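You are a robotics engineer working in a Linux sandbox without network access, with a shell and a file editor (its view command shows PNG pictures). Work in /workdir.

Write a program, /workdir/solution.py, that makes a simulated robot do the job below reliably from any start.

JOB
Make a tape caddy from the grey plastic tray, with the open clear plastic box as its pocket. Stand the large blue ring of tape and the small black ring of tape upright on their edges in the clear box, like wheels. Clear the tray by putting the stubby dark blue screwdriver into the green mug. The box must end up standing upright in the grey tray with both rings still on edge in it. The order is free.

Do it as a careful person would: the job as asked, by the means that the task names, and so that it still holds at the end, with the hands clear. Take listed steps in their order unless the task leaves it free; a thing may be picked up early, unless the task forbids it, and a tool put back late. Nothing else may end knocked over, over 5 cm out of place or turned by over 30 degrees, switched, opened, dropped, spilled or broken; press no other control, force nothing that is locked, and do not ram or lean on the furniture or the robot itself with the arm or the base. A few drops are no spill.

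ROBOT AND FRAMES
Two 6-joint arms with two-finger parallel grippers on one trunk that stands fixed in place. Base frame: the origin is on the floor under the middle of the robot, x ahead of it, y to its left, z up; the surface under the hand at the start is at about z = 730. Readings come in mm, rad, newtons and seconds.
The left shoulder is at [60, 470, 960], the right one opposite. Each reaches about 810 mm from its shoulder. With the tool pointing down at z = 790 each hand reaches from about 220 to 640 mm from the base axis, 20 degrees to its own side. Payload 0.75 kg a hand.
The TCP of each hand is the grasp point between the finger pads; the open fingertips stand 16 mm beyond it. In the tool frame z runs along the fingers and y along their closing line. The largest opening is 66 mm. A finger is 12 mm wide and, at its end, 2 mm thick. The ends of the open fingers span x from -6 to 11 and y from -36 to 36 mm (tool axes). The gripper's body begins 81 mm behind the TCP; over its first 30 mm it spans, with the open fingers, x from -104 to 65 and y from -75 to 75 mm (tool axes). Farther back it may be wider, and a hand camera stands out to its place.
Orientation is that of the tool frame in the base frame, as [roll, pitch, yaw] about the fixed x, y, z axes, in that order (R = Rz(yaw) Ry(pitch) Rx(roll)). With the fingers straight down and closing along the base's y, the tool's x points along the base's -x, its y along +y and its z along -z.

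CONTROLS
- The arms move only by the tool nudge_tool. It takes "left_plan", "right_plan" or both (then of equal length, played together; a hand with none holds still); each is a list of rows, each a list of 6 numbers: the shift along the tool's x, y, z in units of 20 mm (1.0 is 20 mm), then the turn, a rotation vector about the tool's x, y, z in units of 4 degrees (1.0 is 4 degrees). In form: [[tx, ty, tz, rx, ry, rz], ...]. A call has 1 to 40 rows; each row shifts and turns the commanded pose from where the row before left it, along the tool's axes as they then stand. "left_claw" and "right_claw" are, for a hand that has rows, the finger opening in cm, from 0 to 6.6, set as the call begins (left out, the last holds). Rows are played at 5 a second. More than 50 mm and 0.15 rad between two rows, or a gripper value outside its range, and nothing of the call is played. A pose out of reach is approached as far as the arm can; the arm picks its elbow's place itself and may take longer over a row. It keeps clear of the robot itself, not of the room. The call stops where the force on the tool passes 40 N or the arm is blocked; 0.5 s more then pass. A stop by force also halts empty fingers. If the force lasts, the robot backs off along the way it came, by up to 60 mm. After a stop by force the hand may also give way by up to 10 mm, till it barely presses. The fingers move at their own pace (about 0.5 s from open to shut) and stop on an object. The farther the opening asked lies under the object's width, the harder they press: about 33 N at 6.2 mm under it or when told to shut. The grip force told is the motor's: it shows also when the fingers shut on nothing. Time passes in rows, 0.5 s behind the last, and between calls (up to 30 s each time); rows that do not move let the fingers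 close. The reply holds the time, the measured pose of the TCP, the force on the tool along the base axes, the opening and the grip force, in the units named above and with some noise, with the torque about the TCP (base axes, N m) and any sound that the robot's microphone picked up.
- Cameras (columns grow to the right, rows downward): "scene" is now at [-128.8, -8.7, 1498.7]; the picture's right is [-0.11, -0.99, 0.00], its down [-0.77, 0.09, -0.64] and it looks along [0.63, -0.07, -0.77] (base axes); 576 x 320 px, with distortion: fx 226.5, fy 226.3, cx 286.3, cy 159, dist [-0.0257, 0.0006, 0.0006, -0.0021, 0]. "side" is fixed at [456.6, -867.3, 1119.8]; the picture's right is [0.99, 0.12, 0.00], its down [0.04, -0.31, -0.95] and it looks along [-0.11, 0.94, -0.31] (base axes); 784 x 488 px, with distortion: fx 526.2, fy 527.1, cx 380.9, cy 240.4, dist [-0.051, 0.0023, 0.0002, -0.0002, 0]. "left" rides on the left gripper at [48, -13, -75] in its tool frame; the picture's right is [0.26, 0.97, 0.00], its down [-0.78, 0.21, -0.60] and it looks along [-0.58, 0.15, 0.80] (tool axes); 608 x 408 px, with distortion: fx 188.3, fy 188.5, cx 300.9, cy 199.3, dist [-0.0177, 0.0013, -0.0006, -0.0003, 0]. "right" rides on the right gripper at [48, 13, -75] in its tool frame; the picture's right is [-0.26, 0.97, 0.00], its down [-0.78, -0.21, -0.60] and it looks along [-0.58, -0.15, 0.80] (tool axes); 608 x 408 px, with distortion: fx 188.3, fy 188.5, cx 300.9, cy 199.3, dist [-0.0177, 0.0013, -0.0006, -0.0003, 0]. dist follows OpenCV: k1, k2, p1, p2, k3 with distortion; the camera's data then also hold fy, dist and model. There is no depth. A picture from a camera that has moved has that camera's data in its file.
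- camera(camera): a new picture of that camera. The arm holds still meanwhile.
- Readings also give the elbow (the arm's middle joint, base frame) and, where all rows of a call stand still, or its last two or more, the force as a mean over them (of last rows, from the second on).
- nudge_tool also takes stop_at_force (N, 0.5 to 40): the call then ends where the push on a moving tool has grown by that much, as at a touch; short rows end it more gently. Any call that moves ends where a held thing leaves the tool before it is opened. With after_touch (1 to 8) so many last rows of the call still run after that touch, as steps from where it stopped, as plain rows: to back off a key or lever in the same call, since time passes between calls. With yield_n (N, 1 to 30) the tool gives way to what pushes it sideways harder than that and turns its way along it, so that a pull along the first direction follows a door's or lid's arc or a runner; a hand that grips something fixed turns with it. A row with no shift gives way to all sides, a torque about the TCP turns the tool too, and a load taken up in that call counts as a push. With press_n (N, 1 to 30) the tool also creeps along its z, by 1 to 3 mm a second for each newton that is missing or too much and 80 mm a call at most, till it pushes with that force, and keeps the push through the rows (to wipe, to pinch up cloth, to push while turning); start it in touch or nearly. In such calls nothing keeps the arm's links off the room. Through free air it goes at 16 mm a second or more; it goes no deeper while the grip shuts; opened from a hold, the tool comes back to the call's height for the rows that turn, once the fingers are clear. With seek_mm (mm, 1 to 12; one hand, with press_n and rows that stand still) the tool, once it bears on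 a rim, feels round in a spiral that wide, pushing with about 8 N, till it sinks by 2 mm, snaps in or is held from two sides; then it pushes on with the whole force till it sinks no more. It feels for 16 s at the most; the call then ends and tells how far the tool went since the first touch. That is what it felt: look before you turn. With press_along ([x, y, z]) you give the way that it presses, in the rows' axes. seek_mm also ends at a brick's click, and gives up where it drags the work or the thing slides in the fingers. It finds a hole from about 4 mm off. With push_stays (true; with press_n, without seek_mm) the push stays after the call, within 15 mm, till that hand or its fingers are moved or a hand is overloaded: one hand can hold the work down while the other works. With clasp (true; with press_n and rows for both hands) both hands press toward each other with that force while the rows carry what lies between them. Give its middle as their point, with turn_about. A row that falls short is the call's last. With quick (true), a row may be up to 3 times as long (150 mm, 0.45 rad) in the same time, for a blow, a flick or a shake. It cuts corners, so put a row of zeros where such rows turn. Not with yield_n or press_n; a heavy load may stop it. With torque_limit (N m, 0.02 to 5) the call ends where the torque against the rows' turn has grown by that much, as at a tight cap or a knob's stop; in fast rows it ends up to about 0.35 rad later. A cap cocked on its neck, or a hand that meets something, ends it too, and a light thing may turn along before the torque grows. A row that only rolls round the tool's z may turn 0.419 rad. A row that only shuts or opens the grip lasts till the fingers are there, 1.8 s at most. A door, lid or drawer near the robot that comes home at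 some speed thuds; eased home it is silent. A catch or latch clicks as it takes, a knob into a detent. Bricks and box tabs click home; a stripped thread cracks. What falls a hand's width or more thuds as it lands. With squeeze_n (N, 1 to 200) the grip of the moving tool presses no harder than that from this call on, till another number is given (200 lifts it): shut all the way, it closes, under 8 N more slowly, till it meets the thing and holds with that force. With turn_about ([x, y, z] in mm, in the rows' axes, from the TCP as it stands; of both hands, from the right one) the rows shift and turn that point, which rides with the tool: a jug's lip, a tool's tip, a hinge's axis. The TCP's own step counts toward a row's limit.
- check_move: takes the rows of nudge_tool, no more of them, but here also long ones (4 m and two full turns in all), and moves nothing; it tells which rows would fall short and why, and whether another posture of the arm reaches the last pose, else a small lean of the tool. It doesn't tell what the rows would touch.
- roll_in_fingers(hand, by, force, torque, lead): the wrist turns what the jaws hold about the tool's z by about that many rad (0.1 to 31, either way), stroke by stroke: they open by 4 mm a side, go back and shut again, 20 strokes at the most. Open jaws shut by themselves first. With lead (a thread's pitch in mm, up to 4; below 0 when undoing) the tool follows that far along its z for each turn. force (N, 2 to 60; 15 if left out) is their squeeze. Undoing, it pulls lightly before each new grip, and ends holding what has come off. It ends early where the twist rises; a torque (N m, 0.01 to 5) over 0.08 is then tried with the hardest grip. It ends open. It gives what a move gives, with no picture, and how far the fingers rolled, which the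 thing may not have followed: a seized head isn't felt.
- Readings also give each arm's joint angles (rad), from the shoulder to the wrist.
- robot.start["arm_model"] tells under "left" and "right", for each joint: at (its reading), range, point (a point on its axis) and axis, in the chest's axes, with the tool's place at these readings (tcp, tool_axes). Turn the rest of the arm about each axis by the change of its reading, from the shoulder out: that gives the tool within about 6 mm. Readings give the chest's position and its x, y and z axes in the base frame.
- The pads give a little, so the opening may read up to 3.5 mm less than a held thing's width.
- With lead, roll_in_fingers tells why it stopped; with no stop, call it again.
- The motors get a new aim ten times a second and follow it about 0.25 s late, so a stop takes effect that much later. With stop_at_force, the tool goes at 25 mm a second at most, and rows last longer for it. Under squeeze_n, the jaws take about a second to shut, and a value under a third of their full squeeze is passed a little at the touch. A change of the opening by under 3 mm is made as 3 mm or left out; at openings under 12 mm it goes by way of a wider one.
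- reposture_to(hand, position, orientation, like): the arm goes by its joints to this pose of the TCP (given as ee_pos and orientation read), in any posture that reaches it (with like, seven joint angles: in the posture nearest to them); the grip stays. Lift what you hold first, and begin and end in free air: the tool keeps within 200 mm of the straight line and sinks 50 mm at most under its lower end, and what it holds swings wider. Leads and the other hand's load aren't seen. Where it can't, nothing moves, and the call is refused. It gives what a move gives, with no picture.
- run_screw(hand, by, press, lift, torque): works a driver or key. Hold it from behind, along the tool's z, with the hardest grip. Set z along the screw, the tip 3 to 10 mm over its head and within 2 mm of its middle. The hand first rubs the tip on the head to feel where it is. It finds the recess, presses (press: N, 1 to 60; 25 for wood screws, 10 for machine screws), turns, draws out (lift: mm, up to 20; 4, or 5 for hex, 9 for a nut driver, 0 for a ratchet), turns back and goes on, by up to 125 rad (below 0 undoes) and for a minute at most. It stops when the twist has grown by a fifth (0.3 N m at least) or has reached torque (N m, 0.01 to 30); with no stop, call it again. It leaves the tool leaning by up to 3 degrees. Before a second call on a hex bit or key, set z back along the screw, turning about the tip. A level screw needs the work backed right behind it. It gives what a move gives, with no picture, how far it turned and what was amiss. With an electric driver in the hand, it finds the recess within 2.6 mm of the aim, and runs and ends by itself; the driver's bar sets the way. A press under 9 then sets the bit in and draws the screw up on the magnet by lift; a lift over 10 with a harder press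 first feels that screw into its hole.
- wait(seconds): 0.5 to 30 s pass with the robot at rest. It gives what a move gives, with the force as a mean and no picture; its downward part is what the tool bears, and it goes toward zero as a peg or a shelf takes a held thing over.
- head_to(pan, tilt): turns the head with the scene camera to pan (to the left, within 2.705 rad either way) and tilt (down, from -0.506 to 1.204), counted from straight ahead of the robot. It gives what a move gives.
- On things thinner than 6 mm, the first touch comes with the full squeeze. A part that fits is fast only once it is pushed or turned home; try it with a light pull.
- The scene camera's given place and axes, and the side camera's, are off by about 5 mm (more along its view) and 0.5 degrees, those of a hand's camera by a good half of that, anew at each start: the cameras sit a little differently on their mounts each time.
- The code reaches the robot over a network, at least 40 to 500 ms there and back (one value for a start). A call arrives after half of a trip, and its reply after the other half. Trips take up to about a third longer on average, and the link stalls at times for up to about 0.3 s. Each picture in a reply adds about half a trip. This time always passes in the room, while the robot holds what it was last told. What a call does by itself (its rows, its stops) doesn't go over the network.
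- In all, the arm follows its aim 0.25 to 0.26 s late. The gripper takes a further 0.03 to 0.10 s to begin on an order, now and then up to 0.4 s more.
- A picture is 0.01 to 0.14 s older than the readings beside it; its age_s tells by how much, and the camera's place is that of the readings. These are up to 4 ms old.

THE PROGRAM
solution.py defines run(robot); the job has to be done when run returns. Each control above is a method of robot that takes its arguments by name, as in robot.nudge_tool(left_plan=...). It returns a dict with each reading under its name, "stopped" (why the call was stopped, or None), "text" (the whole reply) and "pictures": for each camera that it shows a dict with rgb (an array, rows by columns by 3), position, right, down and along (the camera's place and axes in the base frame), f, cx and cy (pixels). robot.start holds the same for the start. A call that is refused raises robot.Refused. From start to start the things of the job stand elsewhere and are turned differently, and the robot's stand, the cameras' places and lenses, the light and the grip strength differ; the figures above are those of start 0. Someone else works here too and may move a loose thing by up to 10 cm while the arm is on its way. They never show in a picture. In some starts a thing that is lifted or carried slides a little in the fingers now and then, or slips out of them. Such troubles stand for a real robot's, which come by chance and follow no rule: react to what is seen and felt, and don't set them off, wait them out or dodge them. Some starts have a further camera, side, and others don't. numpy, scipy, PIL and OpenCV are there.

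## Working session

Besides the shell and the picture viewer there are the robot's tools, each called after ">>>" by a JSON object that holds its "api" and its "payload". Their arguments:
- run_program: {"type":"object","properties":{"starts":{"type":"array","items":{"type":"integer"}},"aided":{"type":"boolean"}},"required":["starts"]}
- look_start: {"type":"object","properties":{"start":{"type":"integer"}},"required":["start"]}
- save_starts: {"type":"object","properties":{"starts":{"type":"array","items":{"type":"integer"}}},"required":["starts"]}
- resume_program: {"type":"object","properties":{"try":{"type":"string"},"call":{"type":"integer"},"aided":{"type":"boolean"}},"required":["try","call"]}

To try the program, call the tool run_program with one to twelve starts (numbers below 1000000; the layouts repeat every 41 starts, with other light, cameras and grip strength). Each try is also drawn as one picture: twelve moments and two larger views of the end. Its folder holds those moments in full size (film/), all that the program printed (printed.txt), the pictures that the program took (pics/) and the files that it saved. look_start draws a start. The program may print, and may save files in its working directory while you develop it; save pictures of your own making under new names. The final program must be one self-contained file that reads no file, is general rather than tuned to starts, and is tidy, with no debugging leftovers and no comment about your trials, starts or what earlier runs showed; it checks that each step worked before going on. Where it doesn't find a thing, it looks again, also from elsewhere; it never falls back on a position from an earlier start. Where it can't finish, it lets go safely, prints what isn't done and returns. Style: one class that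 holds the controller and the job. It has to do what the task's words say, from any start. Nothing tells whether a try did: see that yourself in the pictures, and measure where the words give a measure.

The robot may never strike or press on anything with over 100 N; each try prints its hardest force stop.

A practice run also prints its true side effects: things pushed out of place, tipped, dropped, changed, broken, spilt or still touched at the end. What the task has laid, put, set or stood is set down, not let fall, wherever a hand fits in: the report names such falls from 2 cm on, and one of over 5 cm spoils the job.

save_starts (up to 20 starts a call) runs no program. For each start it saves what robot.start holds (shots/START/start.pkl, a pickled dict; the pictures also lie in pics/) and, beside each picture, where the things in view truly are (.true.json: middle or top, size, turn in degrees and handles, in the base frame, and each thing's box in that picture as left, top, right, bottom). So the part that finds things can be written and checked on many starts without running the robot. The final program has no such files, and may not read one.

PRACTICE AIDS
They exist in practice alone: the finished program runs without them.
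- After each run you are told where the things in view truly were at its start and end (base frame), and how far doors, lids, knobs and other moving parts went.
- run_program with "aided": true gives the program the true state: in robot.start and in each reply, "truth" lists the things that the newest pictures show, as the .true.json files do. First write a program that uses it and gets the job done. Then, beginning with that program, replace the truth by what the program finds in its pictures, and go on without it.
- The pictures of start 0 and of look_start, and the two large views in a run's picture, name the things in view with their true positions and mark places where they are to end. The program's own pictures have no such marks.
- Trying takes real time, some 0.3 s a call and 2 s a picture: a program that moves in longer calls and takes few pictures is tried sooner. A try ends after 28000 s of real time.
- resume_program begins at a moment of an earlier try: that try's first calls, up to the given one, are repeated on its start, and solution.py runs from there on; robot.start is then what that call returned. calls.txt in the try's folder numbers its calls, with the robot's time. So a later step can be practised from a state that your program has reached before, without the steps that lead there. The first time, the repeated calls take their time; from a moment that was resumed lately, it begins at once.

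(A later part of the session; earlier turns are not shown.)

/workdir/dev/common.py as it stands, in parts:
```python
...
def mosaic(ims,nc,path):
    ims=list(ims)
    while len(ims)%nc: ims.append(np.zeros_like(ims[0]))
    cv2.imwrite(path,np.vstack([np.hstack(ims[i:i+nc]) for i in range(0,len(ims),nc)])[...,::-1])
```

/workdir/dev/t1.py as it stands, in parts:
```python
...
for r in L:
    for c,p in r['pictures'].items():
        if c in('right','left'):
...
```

View /workdir/dev/m.png

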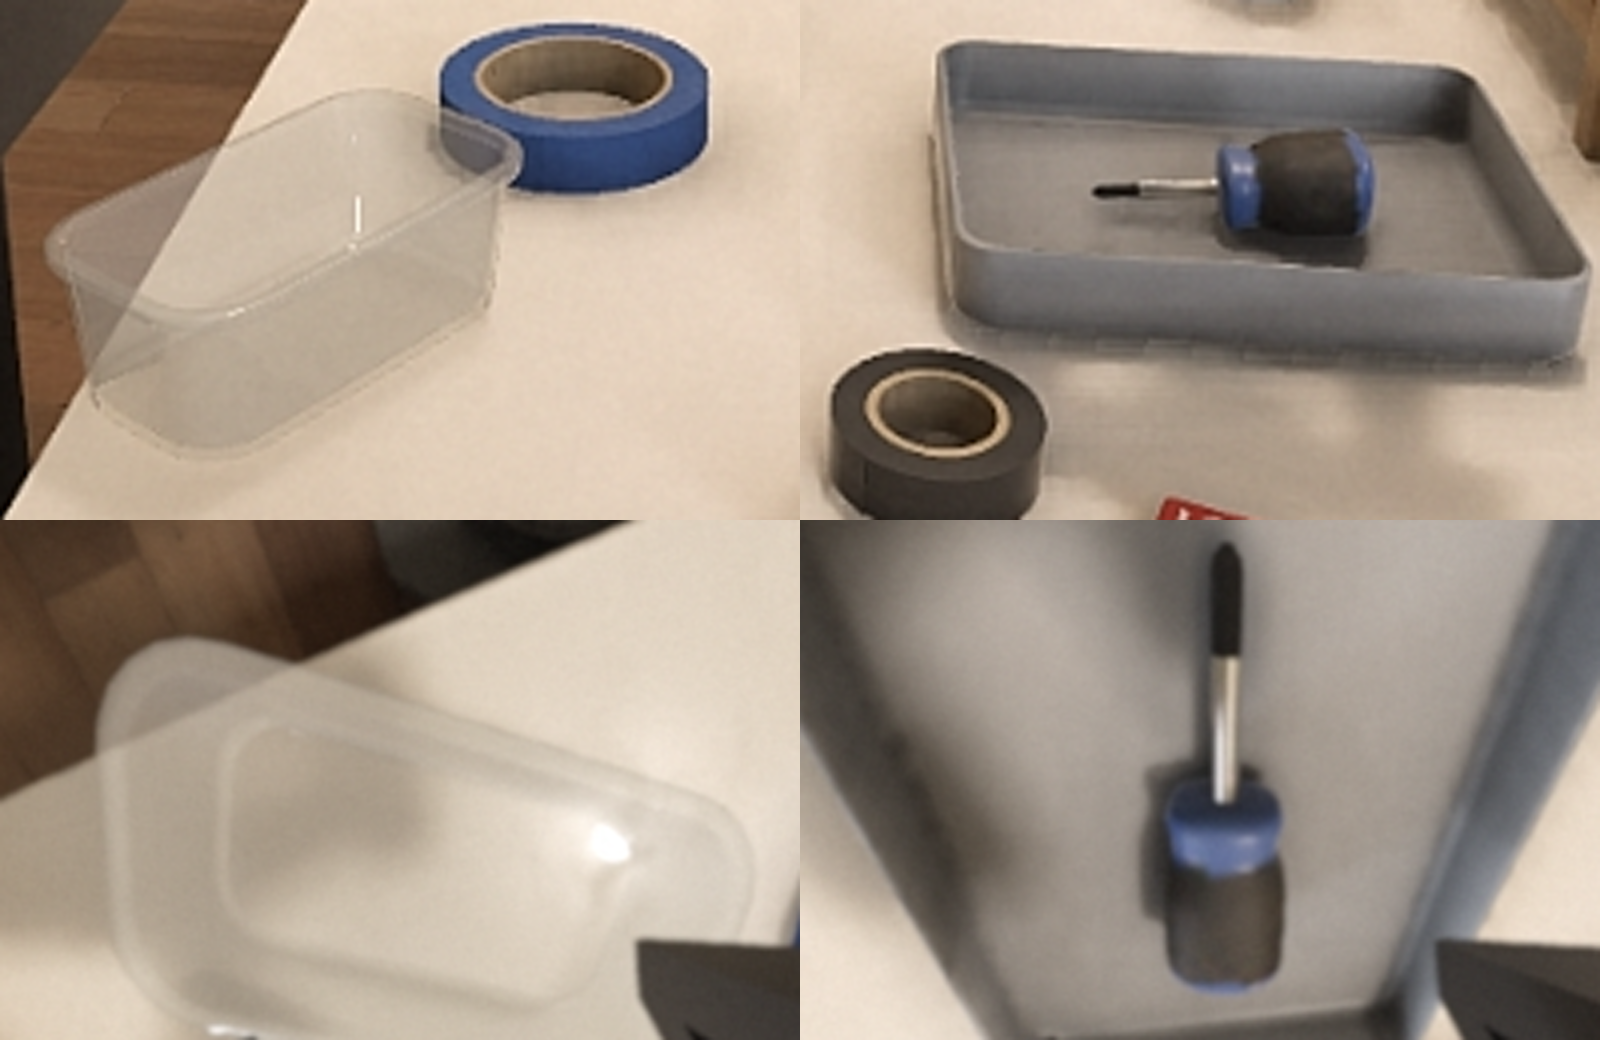

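```bash
cd /workdir/dev; python3 - <<'E'
from common import *
ims=[]
for s in range(30):
    st=pickle.load(open(f'../shots/{s}/start.pkl','rb'))
    im=st['pictures']['right']['rgb'][:260,120:480].copy()
    cv2.putText(im,str(s),(5,20),0,0.7,(255,255,0),2)
    ims.append(im)
mosaic(ims,5,'m.png')
E
```

```text
(no output)
```

View /workdir/dev/m.png

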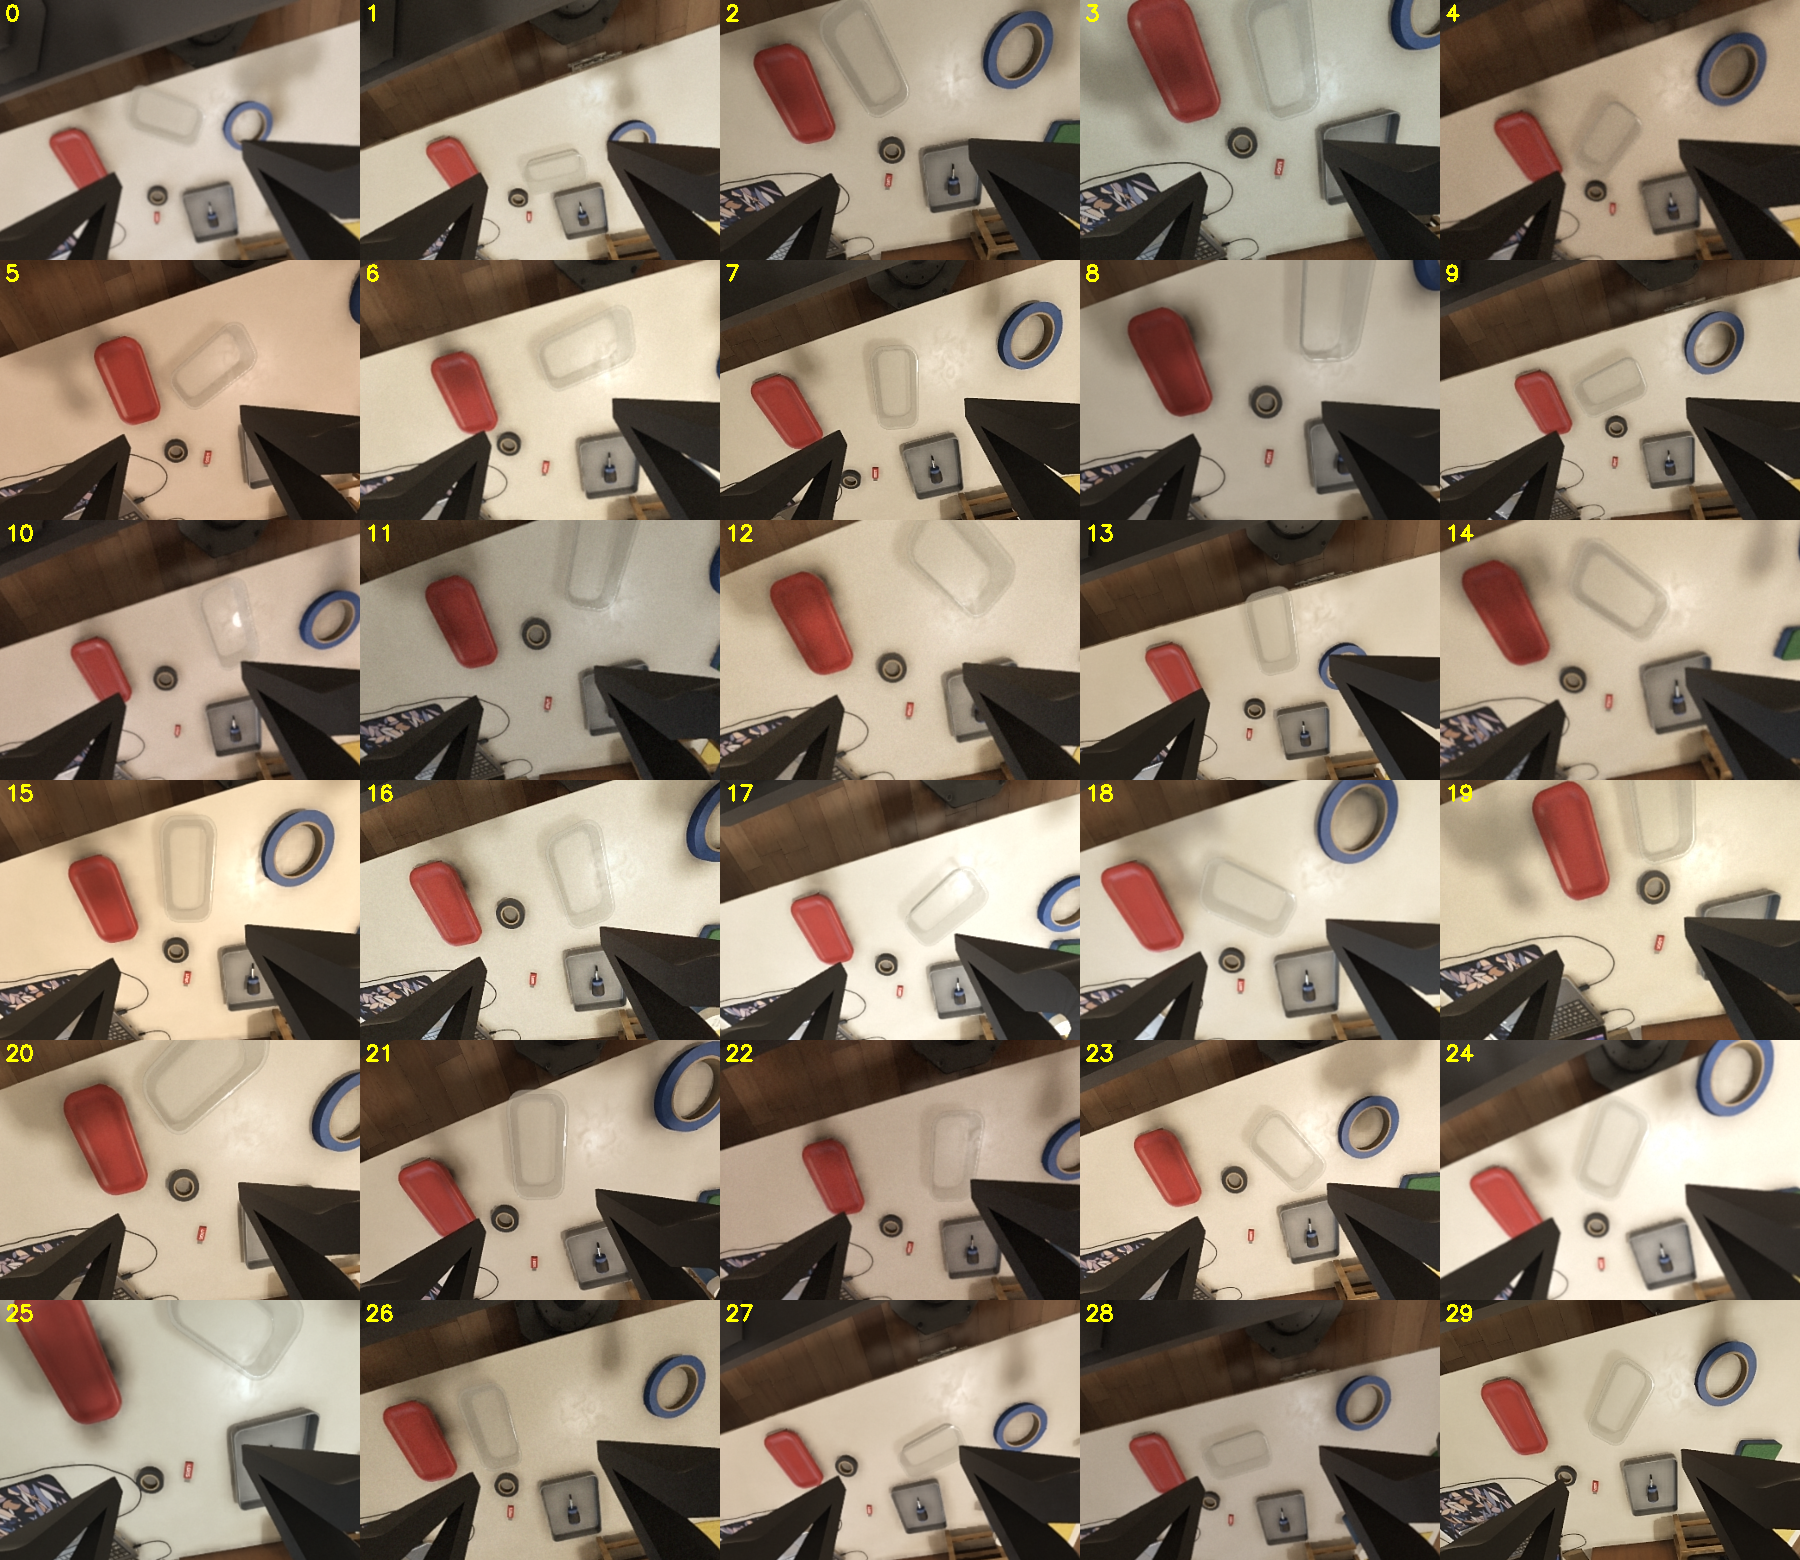

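```bash
cd /workdir; cat > dev/kin.py <<'E'
import numpy as np, pickle, time
from scipy.spatial.transform import Rotation as Rot
def rot(v): return Rot.from_rotvec(v).as_matrix()
def rvec(R): return Rot.from_matrix(R).as_rotvec()
X,Y,Z=np.eye(3)
def tool(az,tilt,roll=0):
    return rot(Z*np.radians(az))@rot(-Y*np.radians(tilt))@np.diag([-1.,1,-1])@rot(Z*np.radians(roll))
J=[0,1,3,4,5,6]
class Kin:
    def __init__(s,start,h):
        m=start['arm_model'][h]
        s.axis=np.array(m['axis'])[J];s.axis/=np.linalg.norm(s.axis,axis=1)[:,None]
        s.point=np.array(m['point'])[J]+start['chest position']
        s.range=np.array(m['range'])[J]
        u,_,v=np.linalg.svd(np.array(m['tool_axes']).T)
        s.p0=np.array(m['tcp'])+start['chest position'];s.R0=u@v
        s.p0,s.R0,s.point,s.axis=s.chain(-np.array(m['at'])[J])
        s.up=s.point[2]-s.point[1]; s.L1=np.linalg.norm(s.up); s.L2=np.linalg.norm(s.point[4]-s.point[2]); s.L3=np.linalg.norm(s.p0-s.point[4])
        s.sg=np.sign(s.axis[:,2])
    def chain(s,q):
        R=np.eye(3);t=np.zeros(3);P=[];A=[]
        for a,p,x in zip(s.axis,s.point,q):
            P.append(R@p+t);A.append(R@a)
            r=rot(a*x);t=t+R@(p-r@p);R=R@r
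        return R@s.p0+t,R@s.R0,np.array(P),np.array(A)
    def fk(s,q): return s.chain(q)[:2]
    def ik(s,p,R,near=None):
        w=p-s.L3*R[:,2]-s.point[1];d=np.linalg.norm(w)
        if d>s.L1+s.L2-3 or d<100: return None
        az=np.arctan2(w[1],w[0]);el=np.arctan2(np.hypot(w[0],w[1]),w[2])
        u=el-np.arccos((s.L1**2+d*d-s.L2**2)/(2*s.L1*d));f=el+np.arccos((s.L2**2+d*d-s.L1**2)/(2*s.L2*d))
        q2=u-np.arctan2(s.up[0],s.up[2])
        M=(rot(Z*az)@rot(Y*f)).T@R@s.R0.T
        a,b,c=Rot.from_matrix(M).as_euler('ZYZ')
        best=None
        for a,b,c in((a,b,c),(a+np.pi,-b,c+np.pi)):
            q=np.array([az*s.sg[0],q2,f-q2,a*s.sg[3],b,c*s.sg[5]]);q=(q+np.pi)%(2*np.pi)-np.pi
            if np.all(q>s.range[:,0]+.05)and np.all(q<s.range[:,1]-.05):
                cost=np.abs(q-near).sum() if near is not None else abs(q[3])
                if best is None or cost<best[0]: best=(cost,q)
        return None if best is None else best[1]
def pose(r,h):
    return np.array(r[h+'_ee_pos'],float), Rot.from_euler('xyz',r[h+'_orientation']).as_matrix()
def joints(r,h): return np.array(r[h+'_joint angles'])[J]
def torows(poses):
    return [[float(v) for v in np.r_[R0.T@(p1-p0)/20,np.degrees(rvec(R0.T@R1))/4]] for (p0,R0),(p1,R1) in zip(poses,poses[1:])]
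E
cat > dev/exp2.py <<'E'
LOG=[]
def run(robot):
    r=robot.start;LOG.append(dict(r))
    K={h:Kin(r,h) for h in('left','right')}
    cmd={h:pose(r,h) for h in K}
    qc={h:joints(r,h) for h in K}
    def go(h,q,**k):
        n=int(np.ceil(np.abs(q-qc[h]).sum()/0.1))+1
        while True:
            ps=[cmd[h]]+[K[h].fk(qc[h]+(q-qc[h])*t) for t in np.linspace(0,1,n+1)[1:]]
            rows=torows(ps);a=np.array(rows)
            if np.linalg.norm(a[:,:3],axis=1).max()<2 and np.linalg.norm(a[:,3:],axis=1).max()<1.9: break
            n+=2
        for i in range(0,len(rows),40):
            rr=robot.nudge_tool(**{h+'_plan':rows[i:i+40]},**k)
            if rr['stopped']: print('STOP',rr['stopped'])
        rr['qprev']=qc[h];cmd[h]=ps[-1];qc[h]=q;rr['qcmd']=q;rr['hand']=h
        LOG.append(rr)
        print(h,np.round(q,2),np.round(np.degrees(joints(rr,h)-q),2),np.round(pose(rr,h)[0]-cmd[h][0],1))
    def cam(c):
        rr=robot.camera(camera=c);LOG.append(rr);return rr
    rng=np.random.default_rng(int(abs(r['head pan, tilt'][0])*1000))
    home={'left':K['left'].ik(np.array([280,450,1080.]),tool(0,0)),'right':K['right'].ik(np.array([280,-520,1080.]),tool(0,0))}
    for h in K: go(h,home[h])
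    cam('scene');cam('side')
    for h,N in(('right',30),('left',14)):
        n=0
        while n<N:
            p=rng.uniform([330,-420,860],[600,-60,930]) if h=='right' else rng.uniform([330,-50,880],[520,250,940])
            if p[0]>520 and p[1]>-180: continue
            az=rng.uniform(-180,180);R=tool(az,rng.uniform(0,45),rng.choice([0,180]))
            tgt=np.array([500,-200,730] if h=='right' else [480,0,730])
            look=R@[-.58,0,.8];d=tgt-(p+R@[48,0,-75]);
            if look@d/np.linalg.norm(d)<0.75: continue
            q=K[h].ik(p,R)
            if q is None or q[4]<0.35 or abs(q[3])>1.6: continue
            ok=True
            for t in np.linspace(0,1,15):
                pp,RR=K[h].fk(qc[h]+(q-qc[h])*t)
                pts=pp+np.array([[0,0,16],[-104,0,-96],[65,0,-75],[0,75,-81],[0,-75,-81],[0,0,-200]])@RR.T
                if pts[:,2].min()<845 or pts[:,0].min()<230 and pts[:,2].min()<1000 or pts[:,0].max()>690 or np.any((pts[:,0]>590)&(pts[:,1]>-110)&(pts[:,2]<920)): ok=False
            if not ok and n>0: continue
            if not ok and rng.random()<0.999: continue
            go(h,q);cam(h);n+=1
        qq=K[h].ik(cmd[h][0]+[0,0,90],cmd[h][1],qc[h])
        if qq is not None: go(h,qq)
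        go(h,home[h])
    cam('scene')
    pickle.dump(LOG,open('log.pkl','wb'))
E
cat dev/kin.py dev/exp2.py > solution.py; cd dev; python3 -c "
from kin import *
st=pickle.load(open('../shots/0/start.pkl','rb'))
for h in ('left','right'):
    k=Kin(st,h);print(np.round(k.point,1),np.round(k.axis,3),k.p0,np.round(k.R0,3),k.L1,k.L2,k.L3)
    print(k.fk(joints(st,h))[0],st[h+'_ee_pos'],k.ik(*pose(st,h)),joints(st,h))
"
```

```text
[[  59.7  470.   912.1]
 [  59.7  470.   960.1]
 [ 119.2  470.  1260.1]
 [ 119.2  470.  1460.1]
 [ 119.2  470.  1560.1]
 [ 119.2  469.9 1664.8]] [[ 0.  0. -1.]
 [-0.  1.  0.]
 [-0.  1.  0.]
 [ 0.  0. -1.]
 [-0.  1.  0.]
 [ 0.  0. -1.]] [ 119.1041554   469.93369874 1759.84801532] [[ 1.     0.001 -0.001]
 [-0.001  1.    -0.   ]
 [ 0.001  0.     1.   ]] 305.81881891080536 300.04867938354784 199.72637861807152
[ 349.3933749    54.52492988 1008.8103296 ] [350.0, 54.7, 1008.8] [9.60904586e-01 5.66221420e-01 9.13912103e-01 2.78654800e-04
 1.67830693e+00 9.58687332e-01] [0.962 0.565 0.916 0.    1.677 0.958]
[[  59.7 -470.   912. ]
 [  59.7 -470.   960.1]
 [ 119.2 -470.1 1260.1]
 [ 119.2 -470.  1460.1]
 [ 119.2 -470.  1560.1]
 [ 119.2 -470.  1664.9]] [[ 0.  0.  1.]
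 [ 0.  1.  0.]
 [ 0.  1.  0.]
 [ 0.  0.  1.]
 [ 0.  1. -0.]
 [ 0. -0.  1.]] [ 119.16508031 -470.06534011 1759.87507299] [[ 1.    -0.001 -0.001]
 [ 0.001  1.    -0.   ]
 [ 0.001  0.     1.   ]] 305.8253259623867 299.9946332943257 199.80892327272207
[ 278.09934032 -219.5861593  1139.13534912] [278.3, -219.4, 1139.2] [ 8.54176788e-01 -4.99287675e-02  1.36346490e+00 -6.03626667e-04
  1.83894778e+00  8.51776195e-01] [ 0.855 -0.051  1.365 -0.002  1.838  0.852]
```

>>> {"api": "run_program", "payload": {"starts": [0,1,3,8], "aided": true}}

```text
start 0: the program ran to its end; ended at 505 s after 125 calls; force stops 0; side effects: none; picture: runs/004_start0/film.png
truly, at the start (base frame, mm): masking tape middle [373.0, -71.0, 742.0], turned -7.0 degrees; spares box top [298.0, -250.0, 734.0], turned 57.0 degrees; insulating tape middle [502.0, -343.0, 739.0], turned -41.0 degrees; stubby screwdriver middle [610.0, -200.0, 750.0], turned 180.0 degrees; mug middle [494.0, 270.0, 777.0], turned -113.0 degrees; spares box middle [298.0, -250.0, 760.0], turned 57.0 degrees; ball tray top [610.0, -200.0, 734.0], turned -90.0 degrees; sponge middle [545.0, 80.0, 746.0]; ball tube cap middle [660.0, 20.0, 868.0], turned 180.0 degrees; ball tube middle [660.0, 20.0, 797.0], turned 180.0 degrees
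truly, at the end (base frame, mm): masking tape middle [373.0, -71.0, 742.0], turned -7.0 degrees; spares box top [351.0, -305.0, 734.0], turned 58.0 degrees; insulating tape middle [502.0, -343.0, 739.0], turned -41.0 degrees; stubby screwdriver middle [610.0, -200.0, 750.0], turned 180.0 degrees; mug middle [494.0, 270.0, 777.0], turned -113.0 degrees; spares box middle [351.0, -305.0, 760.0], turned 58.0 degrees; ball tray top [610.0, -200.0, 734.0], turned -90.0 degrees; lid middle [350.0, -500.0, 748.0], turned 180.0 degrees
63  0.39] [-0.38  1.77 -0.99  0.51  0.58 -0.58] [ 3.1  0.6 -7.6]
right [0.5  0.46 1.64 0.2  0.79 2.54] [ 0.03  0.05 -0.03  0.47  0.05 -0.95] [-0.8  1.  -0.3]
right [ 0.78  0.72  0.98 -0.14  1.38 -1.98] [-0.13  0.28 -0.33  0.08  0.11  0.02] [ 1.3 -0.  -0.4]
right [0.59 0.71 1.05 0.4  1.29 1.74] [ 0.09  0.65 -0.74  0.1   0.27 -0.69] [ 0.9  1.5 -2.7]
right [ 0.32  0.22  1.89  0.54  0.77 -1.2 ] [ 0.11  2.15 -0.92  0.43  0.48 -0.2 ] [  0.9   2.7 -11.5]
right [ 0.92  0.91  0.74 -0.36  1.67 -1.11] [-0.2  -0.11 -0.    0.12 -0.07 -0.37] [ 1.3 -0.5  0.9]
right [0.08 0.61 1.39 0.64 1.45 1.02] [ 0.08  2.57 -0.91  0.35  0.43 -0.65] [ -0.2   1.8 -15.5]
right [ 0.55  0.5   1.5   0.16  0.9  -0.55] [-0.25  2.31 -0.77  0.46  0.4  -0.26] [  0.7  -0.6 -16. ]
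right [ 0.55  0.41  1.33  0.14  1.15 -0.51] [-0.06  2.24 -0.22  0.22  0.13 -0.54] [  0.1   0.6 -19.7]
right [-0.22 -0.44  1.93 -0.    1.65 -0.22] [-0.62  1.3  -0.2   0.81 -0.6  -0.98] [ 5.5 -0.4 -3.8]
left [ 0.57  0.5   1.48  0.29  1.09 -1.35] [-0.35 -0.79  0.56  0.32  0.33 -0.11] [-1.1  2.5  4. ]
left [ 0.53  0.31  1.74  0.11  1.   -0.84] [-0.06  1.21 -0.24  1.05  0.08 -1.22] [-1.3 -2.1 -7.7]
left [0.83 0.48 1.34 0.18 1.19 2.2 ] [-0.22 -0.97  0.7   0.26 -0.21 -0.6 ] [0.3 2.5 4.5]
left [ 0.4   1.04  0.43  0.67  1.88 -1.81] [ 0.12  0.05 -0.45  0.55  0.26  0.72] [-0.9 -2.3  3.1]
left [ 0.67  0.19  1.9   0.05  1.   -0.72] [-0.43  0.96 -0.47  0.72  0.58 -0.97] [ 0.2  0.6 -4.2]
left [0.51 0.01 2.24 0.85 0.43 1.9 ] [-0.26  0.68 -0.24  1.23  0.75 -1.68] [-0.2 -1.3 -2.6]
left [ 0.96  0.22  1.91 -0.8   0.76 -1.68] [-0.3  -1.16  0.92  0.24 -0.45  0.12] [-0.9  3.7  3.7]
left [ 1.05  0.56  1.46 -0.69  0.8   1.28] [-0.36 -1.14  0.8  -0.1  -0.19 -0.68] [1.4 3.9 5.8]
left [ 1.07  0.69  1.01 -0.42  1.3  -1.85] [-0.26 -1.06  1.04 -0.03 -0.58  0.38] [1.4 3.  3.9]
left [ 0.86  0.59  1.33 -0.04  0.98 -3.  ] [ 0.06  1.24 -0.04  0.1   0.02 -0.23] [ -1.2   0.8 -11.1]
left [ 0.97  0.67  1.04 -0.18  1.16 -2.55] [-0.23 -1.15  1.18  0.31 -0.47 -0.6 ] [-0.4  3.   4.5]
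left [ 0.9   0.92  0.68 -0.11  1.66 -0.78] [ 0.11 -1.19  1.19  0.05 -0.48 -0.5 ] [-1.   0.6  5.8]
left [0.55 0.67 1.16 0.3  1.8  0.56] [-0.06  1.84 -0.82  0.07  0.13 -0.53] [  1.8  -0.5 -10.9]
left [ 0.71  0.41  1.55 -0.05  0.87 -2.98] [-0.4   1.16 -0.15  0.7   0.28 -0.48] [ 0.4  2.2 -9.7]
left [ 0.71  0.33  1.36 -0.05  1.14 -3.  ] [-0.34  0.83  1.14  0.44 -0.35 -0.5 ] [ -1.2   3.4 -14.7]
left [ 0.09 -0.45  1.94  0.    1.65  0.09] [-1.81  0.88 -0.48  1.09 -0.2  -2.58] [ 4.7  2.5 -0.5]

start 1: the program ran to its end; ended at 464 s after 118 calls; force stops 0; side effects: none; picture: runs/004_start1/film.png
truly, at the start (base frame, mm): masking tape middle [466.0, -44.0, 742.0], turned -12.0 degrees; spares box top [472.0, -245.0, 734.0], turned 89.0 degrees; insulating tape middle [545.0, -378.0, 739.0], turned 6.0 degrees; stubby screwdriver middle [660.0, -200.0, 750.0], turned 180.0 degrees; mug middle [493.0, 242.0, 777.0], turned -153.0 degrees; spares box middle [472.0, -245.0, 760.0], turned 89.0 degrees; ball tray top [660.0, -200.0, 734.0], turned -90.0 degrees; sponge middle [595.0, 80.0, 746.0]; ball tube cap middle [710.0, 20.0, 868.0], turned 180.0 degrees; ball tube middle [710.0, 20.0, 797.0], turned 180.0 degrees
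truly, at the end (base frame, mm): masking tape middle [466.0, -44.0, 742.0], turned -12.0 degrees; spares box top [472.0, -245.0, 734.0], turned 89.0 degrees; insulating tape middle [545.0, -378.0, 739.0], turned 6.0 degrees; stubby screwdriver middle [660.0, -200.0, 750.0], turned 180.0 degrees; mug middle [493.0, 242.0, 777.0], turned -153.0 degrees; spares box middle [472.0, -245.0, 760.0], turned 89.0 degrees; ball tray top [660.0, -200.0, 734.0], turned -90.0 degrees; lid middle [400.0, -500.0, 748.0], turned 180.0 degrees
truly, parts that move: top pedestal drawer slides from 0 (shut) to 455 (open) mm: 0 at the start, 0 to 0 on the way, 0 at the end
07] [-0.27  1.33 -0.39  0.38  0.17 -0.48] [-0.4 -0.3 -5.7]
right [ 0.96  0.53  1.48 -0.71  0.99 -1.62] [-0.38 -0.63  1.03 -0.01 -0.27  0.41] [-0.3 -5.3 -0.5]
right [0.51 0.74 1.03 0.14 1.93 0.25] [-0.05 -0.18  0.41 -0.18 -0.18 -0.63] [-0.5 -1.1 -0.6]
right [ 0.61  0.85  0.76  0.    1.74 -0.  ] [-0.38 -0.48  0.85  0.29  0.21 -0.12] [-2.1 -3.4  1. ]
right [ 0.9   0.49  1.73 -0.9   0.98  1.92] [-0.28  1.86 -0.54  0.42  0.17 -0.72] [  0.3  -2.2 -12.6]
right [ 0.95  0.51  1.51 -0.24  1.34  2.37] [-0.25  1.07  0.7  -0.32 -0.45 -0.31] [ -0.2  -4.6 -10.4]
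right [0.38 0.62 1.11 0.12 1.36 2.04] [-0.06  0.7  -1.01  0.    0.74 -0.25] [ 1.   0.4 -0.7]
right [ 0.61  0.48  1.49 -0.    1.18 -0.53] [-0.43  2.02 -0.72  0.44  0.37 -0.36] [  0.7  -1.8 -13.4]
right [ 0.61  0.4   1.31 -0.    1.44 -0.53] [-0.3   1.56  0.88  0.21 -0.66 -0.34] [ -0.6  -2.  -17.8]
right [-0.22 -0.44  1.93 -0.    1.65 -0.22] [-0.5   1.28 -0.38  0.58 -0.63 -1.09] [ 5.9 -1.1 -2.8]
left [ 0.87  0.35  1.57 -0.23  0.86 -2.57] [-0.   -0.96  0.33  0.16  0.65  0.48] [-2.   2.8  6.3]
left [0.78 0.4  1.65 0.44 0.76 2.17] [ 0.07 -0.99 -0.12  0.41  0.12 -0.87] [-0.9 -2.2  9.9]
left [0.89 0.92 0.66 0.06 1.76 0.33] [-0.07 -0.29 -0.76  0.24  0.42  0.24] [ 0.7 -1.1  5.8]
left [ 0.7   0.42  1.48  0.2   1.24 -1.62] [ 0.15  1.28 -0.47  0.11  0.29 -0.1 ] [-1.  -1.2 -7.9]
left [ 0.74  0.77  0.88  0.02  1.44 -0.49] [-0.14 -0.95  0.6   0.57 -0.   -0.25] [-1.4  0.8  5.6]
left [0.74 0.59 1.29 0.24 1.23 1.69] [-0.    1.21 -0.2   0.27  0.24 -0.62] [-1.6  0.8 -9.7]
left [ 0.53  0.45  1.55  0.55  0.95 -1.35] [ 0.11  1.56 -0.73  0.34  0.74 -0.29] [-1.9 -2.5 -9.8]
left [ 1.06  0.72  1.14 -0.49  1.15  1.39] [-0.23 -0.71  0.34  0.23 -0.19 -0.51] [0.6 1.2 5.1]
left [ 0.84  0.29  1.73 -0.35  0.9  -2.12] [ 0.26  1.02 -0.29  0.12 -0.11  0.24] [-0.7 -2.4 -6.7]
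left [ 0.92  0.69  1.13 -0.5   1.33 -1.49] [-0.25 -1.43  1.08  0.56 -0.6  -0.21] [-1.4  1.9  6.2]
left [ 0.7   0.87  0.73 -0.36  1.79 -1.01] [ 0.18 -0.51  0.08  0.45 -0.18 -0.42] [-1.4 -2.9  4.1]
left [ 0.74  0.17  1.94  0.29  0.83 -0.94] [-0.15  0.92 -0.73 -0.01  0.59 -0.34] [ 1.2 -0.3 -3.5]
left [ 0.62  0.95  0.53  0.21  1.76 -2.  ] [ 0.23 -0.76  0.29  0.3  -0.19  0.22] [-2.1 -3.   5.9]
left [ 0.49  0.5   1.39 -0.01  1.27 -0.51] [ 0.23  1.63 -0.72  0.67  0.37 -0.69] [-1.9 -4.  -9.7]
left [ 0.49  0.44  1.18 -0.01  1.54 -0.51] [-0.17  1.16  0.68  0.65 -0.27 -0.56] [ -1.8  -0.2 -13. ]
left [ 0.09 -0.45  1.95  0.    1.65  0.09] [-1.16  0.57 -0.14  1.19 -0.62 -1.75] [ 3.9  0.2 -1. ]

start 3: the program ran to its end; ended at 395 s after 115 calls; force stops 1, the hardest at 40 N; side effects: none; picture: runs/004_start3/film.png
truly, at the start (base frame, mm): masking tape middle [367.0, -42.0, 742.0], turned -169.0 degrees; spares box top [385.0, -282.0, 734.0], turned -178.0 degrees; insulating tape middle [503.0, -388.0, 739.0], turned -114.0 degrees; stubby screwdriver middle [610.0, -150.0, 750.0], turned -180.0 degrees; mug middle [468.0, 299.0, 777.0], turned -22.0 degrees; spares box middle [385.0, -282.0, 760.0], turned -178.0 degrees; ball tray top [610.0, -150.0, 734.0], turned -90.0 degrees; lid middle [350.0, -450.0, 748.0], turned -180.0 degrees; usb stick middle [586.0, -325.0, 734.0], turned -110.0 degrees; sponge middle [545.0, 130.0, 746.0]; ball tube cap middle [660.0, 70.0, 868.0], turned -180.0 degrees; ball tray middle [610.0, -150.0, 746.0], turned -90.0 degrees; ball tube middle [660.0, 70.0, 797.0], turned -180.0 degrees
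truly, at the end (base frame, mm): masking tape middle [367.0, -42.0, 742.0], turned -169.0 degrees; spares box top [385.0, -282.0, 734.0], turned -178.0 degrees; insulating tape middle [503.0, -388.0, 739.0], turned -114.0 degrees; stubby screwdriver middle [610.0, -150.0, 750.0], turned -180.0 degrees; mug middle [468.0, 299.0, 777.0], turned -22.0 degrees; spares box middle [385.0, -282.0, 760.0], turned -178.0 degrees; ball tray top [610.0, -150.0, 734.0], turned -90.0 degrees; gamepad plug middle [673.0, -561.0, 742.0], turned 13.0 degrees; usb stick middle [586.0, -325.0, 734.0], turned -110.0 degrees; lid middle [350.0, -450.0, 748.0], turned -180.0 degrees; round laptop jack middle [792.0, -536.0, 742.0], turned 13.0 degrees; space bar middle [748.0, -727.0, 750.0], slid to -0.0 (shut 0.0, open 1.0); laptop middle [763.0, -729.0, 741.0], turned -77.0 degrees; gamepad cord middle [634.0, -840.0, 733.0]; ball tray middle [610.0, -150.0, 746.0], turned -90.0 degrees; desk mat middle [745.0, -812.0, 731.0], turned -178.0 degrees
truly, parts that move: space bar slides from 0 (shut) to 1 (open) mm: -0 at the start, -0 to -0 on the way, -0 at the end; laptop lid turns from 0 (shut) to 135 (open) degrees: 122.3 at the start, 122.3 to 122.3 on the way, 122.3 at the end
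21 2.11] [-0.02  1.43 -0.2  -0.29  0.36 -0.42] [ -0.9  -1.8 -11.3]
right [0.27 0.84 0.94 0.43 2.03 0.61] [-0.07 -0.89  1.01 -0.39 -0.48  0.05] [-1.5 -2.   2.3]
right [ 0.45  0.59  1.18  0.05  1.37 -1.41] [-0.37  1.64  0.14 -0.29  0.29  0.15] [ -1.5  -4.7 -15.6]
right [0.21 0.46 1.67 0.74 0.64 1.87] [-0.28  1.44  0.01  0.35  0.54 -0.72] [ -2.9  -2.1 -13.3]
right [0.22 0.2  1.89 0.46 1.18 1.17] [-0.55  1.19 -0.19  0.31 -0.01 -0.03] [ 1.5 -2.3 -6.6]
right [ 0.01  0.97  0.74  0.54  1.7  -2.01] [-0.27 -0.65  1.03  0.03 -0.05  0.02] [-2.1 -2.4  2.1]
right [ 0.01  0.99  0.4   0.59  1.97 -1.84] [-0.26 -0.48  1.46 -0.02 -0.32 -0.56] [-1.2 -2.5 -3. ]
STOP stopped in row 9 (right hand): the force on the tool passed its limit at 40 N (the readings are from after the stop); the commanded pose is now the measured one
right [-0.22 -0.44  1.93 -0.    1.65 -0.22] [ -0.46  61.07 -39.69  25.1  -10.12 -68.72] [ 264.    22.  -177.9]
left [ 0.81  0.23  1.9   0.13  0.62 -0.29] [-0.04 -0.88  0.43  0.53  0.49 -0.23] [-2.5  1.5  4.5]
left [ 1.13  0.7   1.24 -0.63  0.81 -2.  ] [ 0.   -0.5   0.11  0.56  0.22 -0.1 ] [-1.1  0.8  3.9]
left [ 0.68  0.61  1.24  0.19  1.23 -1.31] [ 0.22  1.99  0.11  0.2   0.24 -0.17] [ -5.5   0.5 -19.2]
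left [ 0.78  0.64  1.23  0.15  1.25 -1.38] [-0.13  0.79  0.05  0.47  0.34  0.14] [-2.7  1.4 -7.3]
left [ 1.11  0.57  1.26 -0.2   0.99 -2.58] [-0.03  1.7  -0.26  0.17  0.69  0.34] [ -1.2   2.  -15.8]
left [ 0.3   0.37  1.62  0.66  1.37 -2.  ] [ 0.09  1.67 -0.29  0.38  0.37 -0.35] [-1.1 -1.7 -9.7]
left [ 1.12  0.65  1.12 -0.48  1.08  1.08] [-0.16 -0.88  0.69  0.79  0.15 -0.92] [-2.1  2.8  3.5]
left [ 0.82  0.81  0.87 -0.07  1.43  1.15] [ 0.15 -0.64  0.41  0.25  0.03 -0.56] [-2.8 -1.2  3.7]
left [ 0.59  0.49  1.32 -0.01  1.35 -0.54] [ 0.22  1.89 -0.55  0.24  0.49  0.13] [ -1.7  -2.  -12.9]
left [0.39 0.86 0.87 0.56 1.94 0.87] [ 0.11 -0.58  0.8   0.42 -0.08 -0.32] [-2.8 -1.5  2.3]
left [ 0.76  0.27  1.65  0.3   1.14 -1.34] [-0.31  1.22 -0.13  0.61  0.22 -0.09] [-0.3  0.2 -8.3]
left [ 0.93  0.35  1.76 -0.4   1.22 -1.03] [-0.05 -0.93 -0.37  0.68 -0.09 -0.26] [ 0.4 -3.5  6.8]
left [ 0.52  0.42  1.52  0.14  0.92 -0.45] [ 0.04 -0.57  0.41  0.73  0.58 -0.9 ] [-4.2 -0.4  2.3]
left [ 0.79  0.48  1.55 -0.33  0.48 -2.66] [-0.16 -0.86 -0.09  1.43  0.57 -0.9 ] [-0.9  0.3  7. ]
left [ 0.79  0.38  1.39 -0.23  0.72 -2.78] [ 0.01  1.52  0.76  0.47 -0.08 -0.13] [ -2.1   0.6 -20.7]
left [ 0.09 -0.45  1.95  0.    1.65  0.09] [-1.04  0.66 -0.12  0.97 -0.16 -1.46] [ 2.6  0.1 -1.9]

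start 8: the program ran to its end; ended at 454 s after 118 calls; force stops 0; side effects: none; picture: runs/004_start8/film.png
truly, at the start (base frame, mm): masking tape middle [335.0, -43.0, 742.0], turned -95.0 degrees; spares box top [364.0, -228.0, 734.0], turned 170.0 degrees; insulating tape middle [499.0, -351.0, 739.0], turned 123.0 degrees; stubby screwdriver middle [660.0, -200.0, 750.0], turned -180.0 degrees; mug middle [533.0, 225.0, 777.0], turned -56.0 degrees; spares box middle [364.0, -228.0, 760.0], turned 170.0 degrees; ball tray top [660.0, -200.0, 734.0], turned -90.0 degrees; lid middle [400.0, -500.0, 748.0], turned -180.0 degrees; sponge middle [595.0, 80.0, 746.0]; usb stick middle [636.0, -375.0, 734.0], turned -110.0 degrees; ball tube cap middle [710.0, 20.0, 868.0], turned -180.0 degrees; ball tray middle [660.0, -200.0, 746.0], turned -90.0 degrees; ball tube middle [710.0, 20.0, 797.0], turned -180.0 degrees
truly, at the end (base frame, mm): masking tape middle [335.0, -43.0, 742.0], turned -95.0 degrees; spares box top [364.0, -228.0, 734.0], turned 170.0 degrees; insulating tape middle [499.0, -351.0, 739.0], turned 123.0 degrees; stubby screwdriver middle [660.0, -200.0, 750.0], turned -180.0 degrees; mug middle [533.0, 225.0, 777.0], turned -56.0 degrees; spares box middle [364.0, -228.0, 760.0], turned 170.0 degrees; ball tray top [660.0, -200.0, 734.0], turned -90.0 degrees; lid middle [400.0, -500.0, 748.0], turned -180.0 degrees
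truly, parts that move: top pedestal drawer slides from 0 (shut) to 455 (open) mm: 0 at the start, 0 to 0 on the way, 0 at the end; space bar slides from 0 (shut) to 1 (open) mm: -0 at the start, -0 to -0 on the way, -0 at the end
0.01 -0.83 -0.34  0.5  -0.05] [ 1.7 -0.1  3. ]
right [ 0.58  0.48  1.49 -0.48  0.71 -2.28] [-0.26  2.09 -0.45 -0.15  0.22  0.43] [  1.2  -2.9 -18.1]
right [0.46 0.36 1.68 0.13 1.42 0.36] [ 0.08  1.79 -0.51 -0.42 -0.2  -0.31] [ 2.1 -0.5 -9.8]
right [ 0.8   0.75  1.05 -0.55  1.57 -1.15] [-0.32 -0.33  0.16 -0.17  0.05  0.38] [ 1.3 -2.8  2. ]
right [ 0.45  0.38  1.56 -0.    1.2  -2.46] [ 0.13  1.78 -0.55 -0.57  0.14  0.52] [  1.1  -0.8 -10.9]
right [0.81 0.81 1.   0.29 1.59 0.82] [-0.17 -0.17 -0.08 -1.   -0.04  0.14] [ 4.  -3.3  0.5]
right [-0.08  1.05  0.48  0.58  1.91 -1.97] [ 0.1   0.84 -2.11  0.2   0.97  0.91] [1.6 0.4 2.4]
right [ 0.69  0.35  1.63 -0.27  1.29 -1.05] [-0.29  1.93 -0.84 -0.08  0.37 -0.23] [  2.4  -1.4 -10.5]
right [ 0.69  0.27  1.44 -0.26  1.55 -1.13] [-0.22  1.59  0.6  -0.59 -0.47  0.36] [  2.2  -3.  -14.2]
right [-0.22 -0.44  1.93 -0.    1.65 -0.22] [-0.47  0.52  0.23  0.41 -0.78 -0.82] [ 3.1 -1.2 -3.4]
left [ 0.8   0.43  1.47  0.07  1.07 -0.36] [-0.15 -0.93  0.35  0.14  0.5   0.18] [-1.4  2.4  6. ]
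left [ 0.93  0.82  0.84 -0.03  1.51  2.39] [-0.31 -1.16  0.72  0.35 -0.1  -0.43] [1.1 2.  7.7]
left [ 0.71  0.37  1.71  0.31  0.94 -1.24] [ 0.11  1.05 -0.33  0.17  0.4  -0.04] [-1.4 -0.1 -6.8]
left [ 0.43  0.59  1.18  0.11  1.46 -2.25] [-0.1  -0.51  0.02  1.13  0.07 -0.21] [-0.9 -2.3  5. ]
left [ 0.89  0.53  1.36 -0.28  1.26 -1.49] [-0.31  1.35 -0.52  0.61  0.43 -0.58] [ 0.2  1.1 -8.9]
left [ 0.66  0.3   1.76  0.13  1.01 -1.  ] [ 0.    1.11 -0.06  0.25  0.15 -1.01] [-1.1 -0.4 -7.4]
left [ 0.42  0.22  1.98  0.48  0.57 -0.92] [-0.22  1.13 -0.28  1.66  0.68 -1.53] [-1.5 -1.8 -6.7]
left [ 0.9   0.85  0.83 -0.17  0.89 -2.84] [-0.17 -0.74  0.06  0.4   0.07  0.35] [0.8 0.5 7.3]
left [ 1.15  0.59  1.31 -0.56  0.89  1.09] [-0.17  1.37 -0.08  0.    0.02 -0.03] [  0.9   2.1 -13.9]
left [0.58 0.68 1.03 0.38 1.22 2.04] [ 0.03 -0.72  0.36  0.31  0.07 -0.65] [-1.8 -0.5  5.2]
left [ 0.71  0.73  1.06 -0.32  1.79 -0.65] [-0.31 -0.88 -0.09  0.74 -0.31 -0.15] [ 1.3 -1.2  5.6]
left [ 1.02  0.46  1.59 -0.51  0.94 -1.74] [-0.1   1.2  -0.17  0.59  0.24  0.14] [ -0.9   1.4 -10. ]
left [ 0.8   0.83  0.81 -0.01  1.51 -0.69] [ 0.21 -1.31  1.5   0.07 -1.   -0.26] [-1.6 -0.8  5.4]
left [ 0.81  0.35  1.6  -0.42  1.21 -1.44] [-0.14  1.25 -0.68  0.76  0.49 -0.24] [ 0.1 -0.8 -7. ]
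left [ 0.81  0.27  1.41 -0.4   1.46 -1.56] [-0.25  1.07  0.83  0.25 -0.43 -0.07] [  0.3   0.9 -12.8]
left [ 0.09 -0.45  1.95  0.    1.65  0.09] [-1.21  0.69 -0.12  0.91 -0.42 -1.84] [ 3.6  1.2 -2.2]
```

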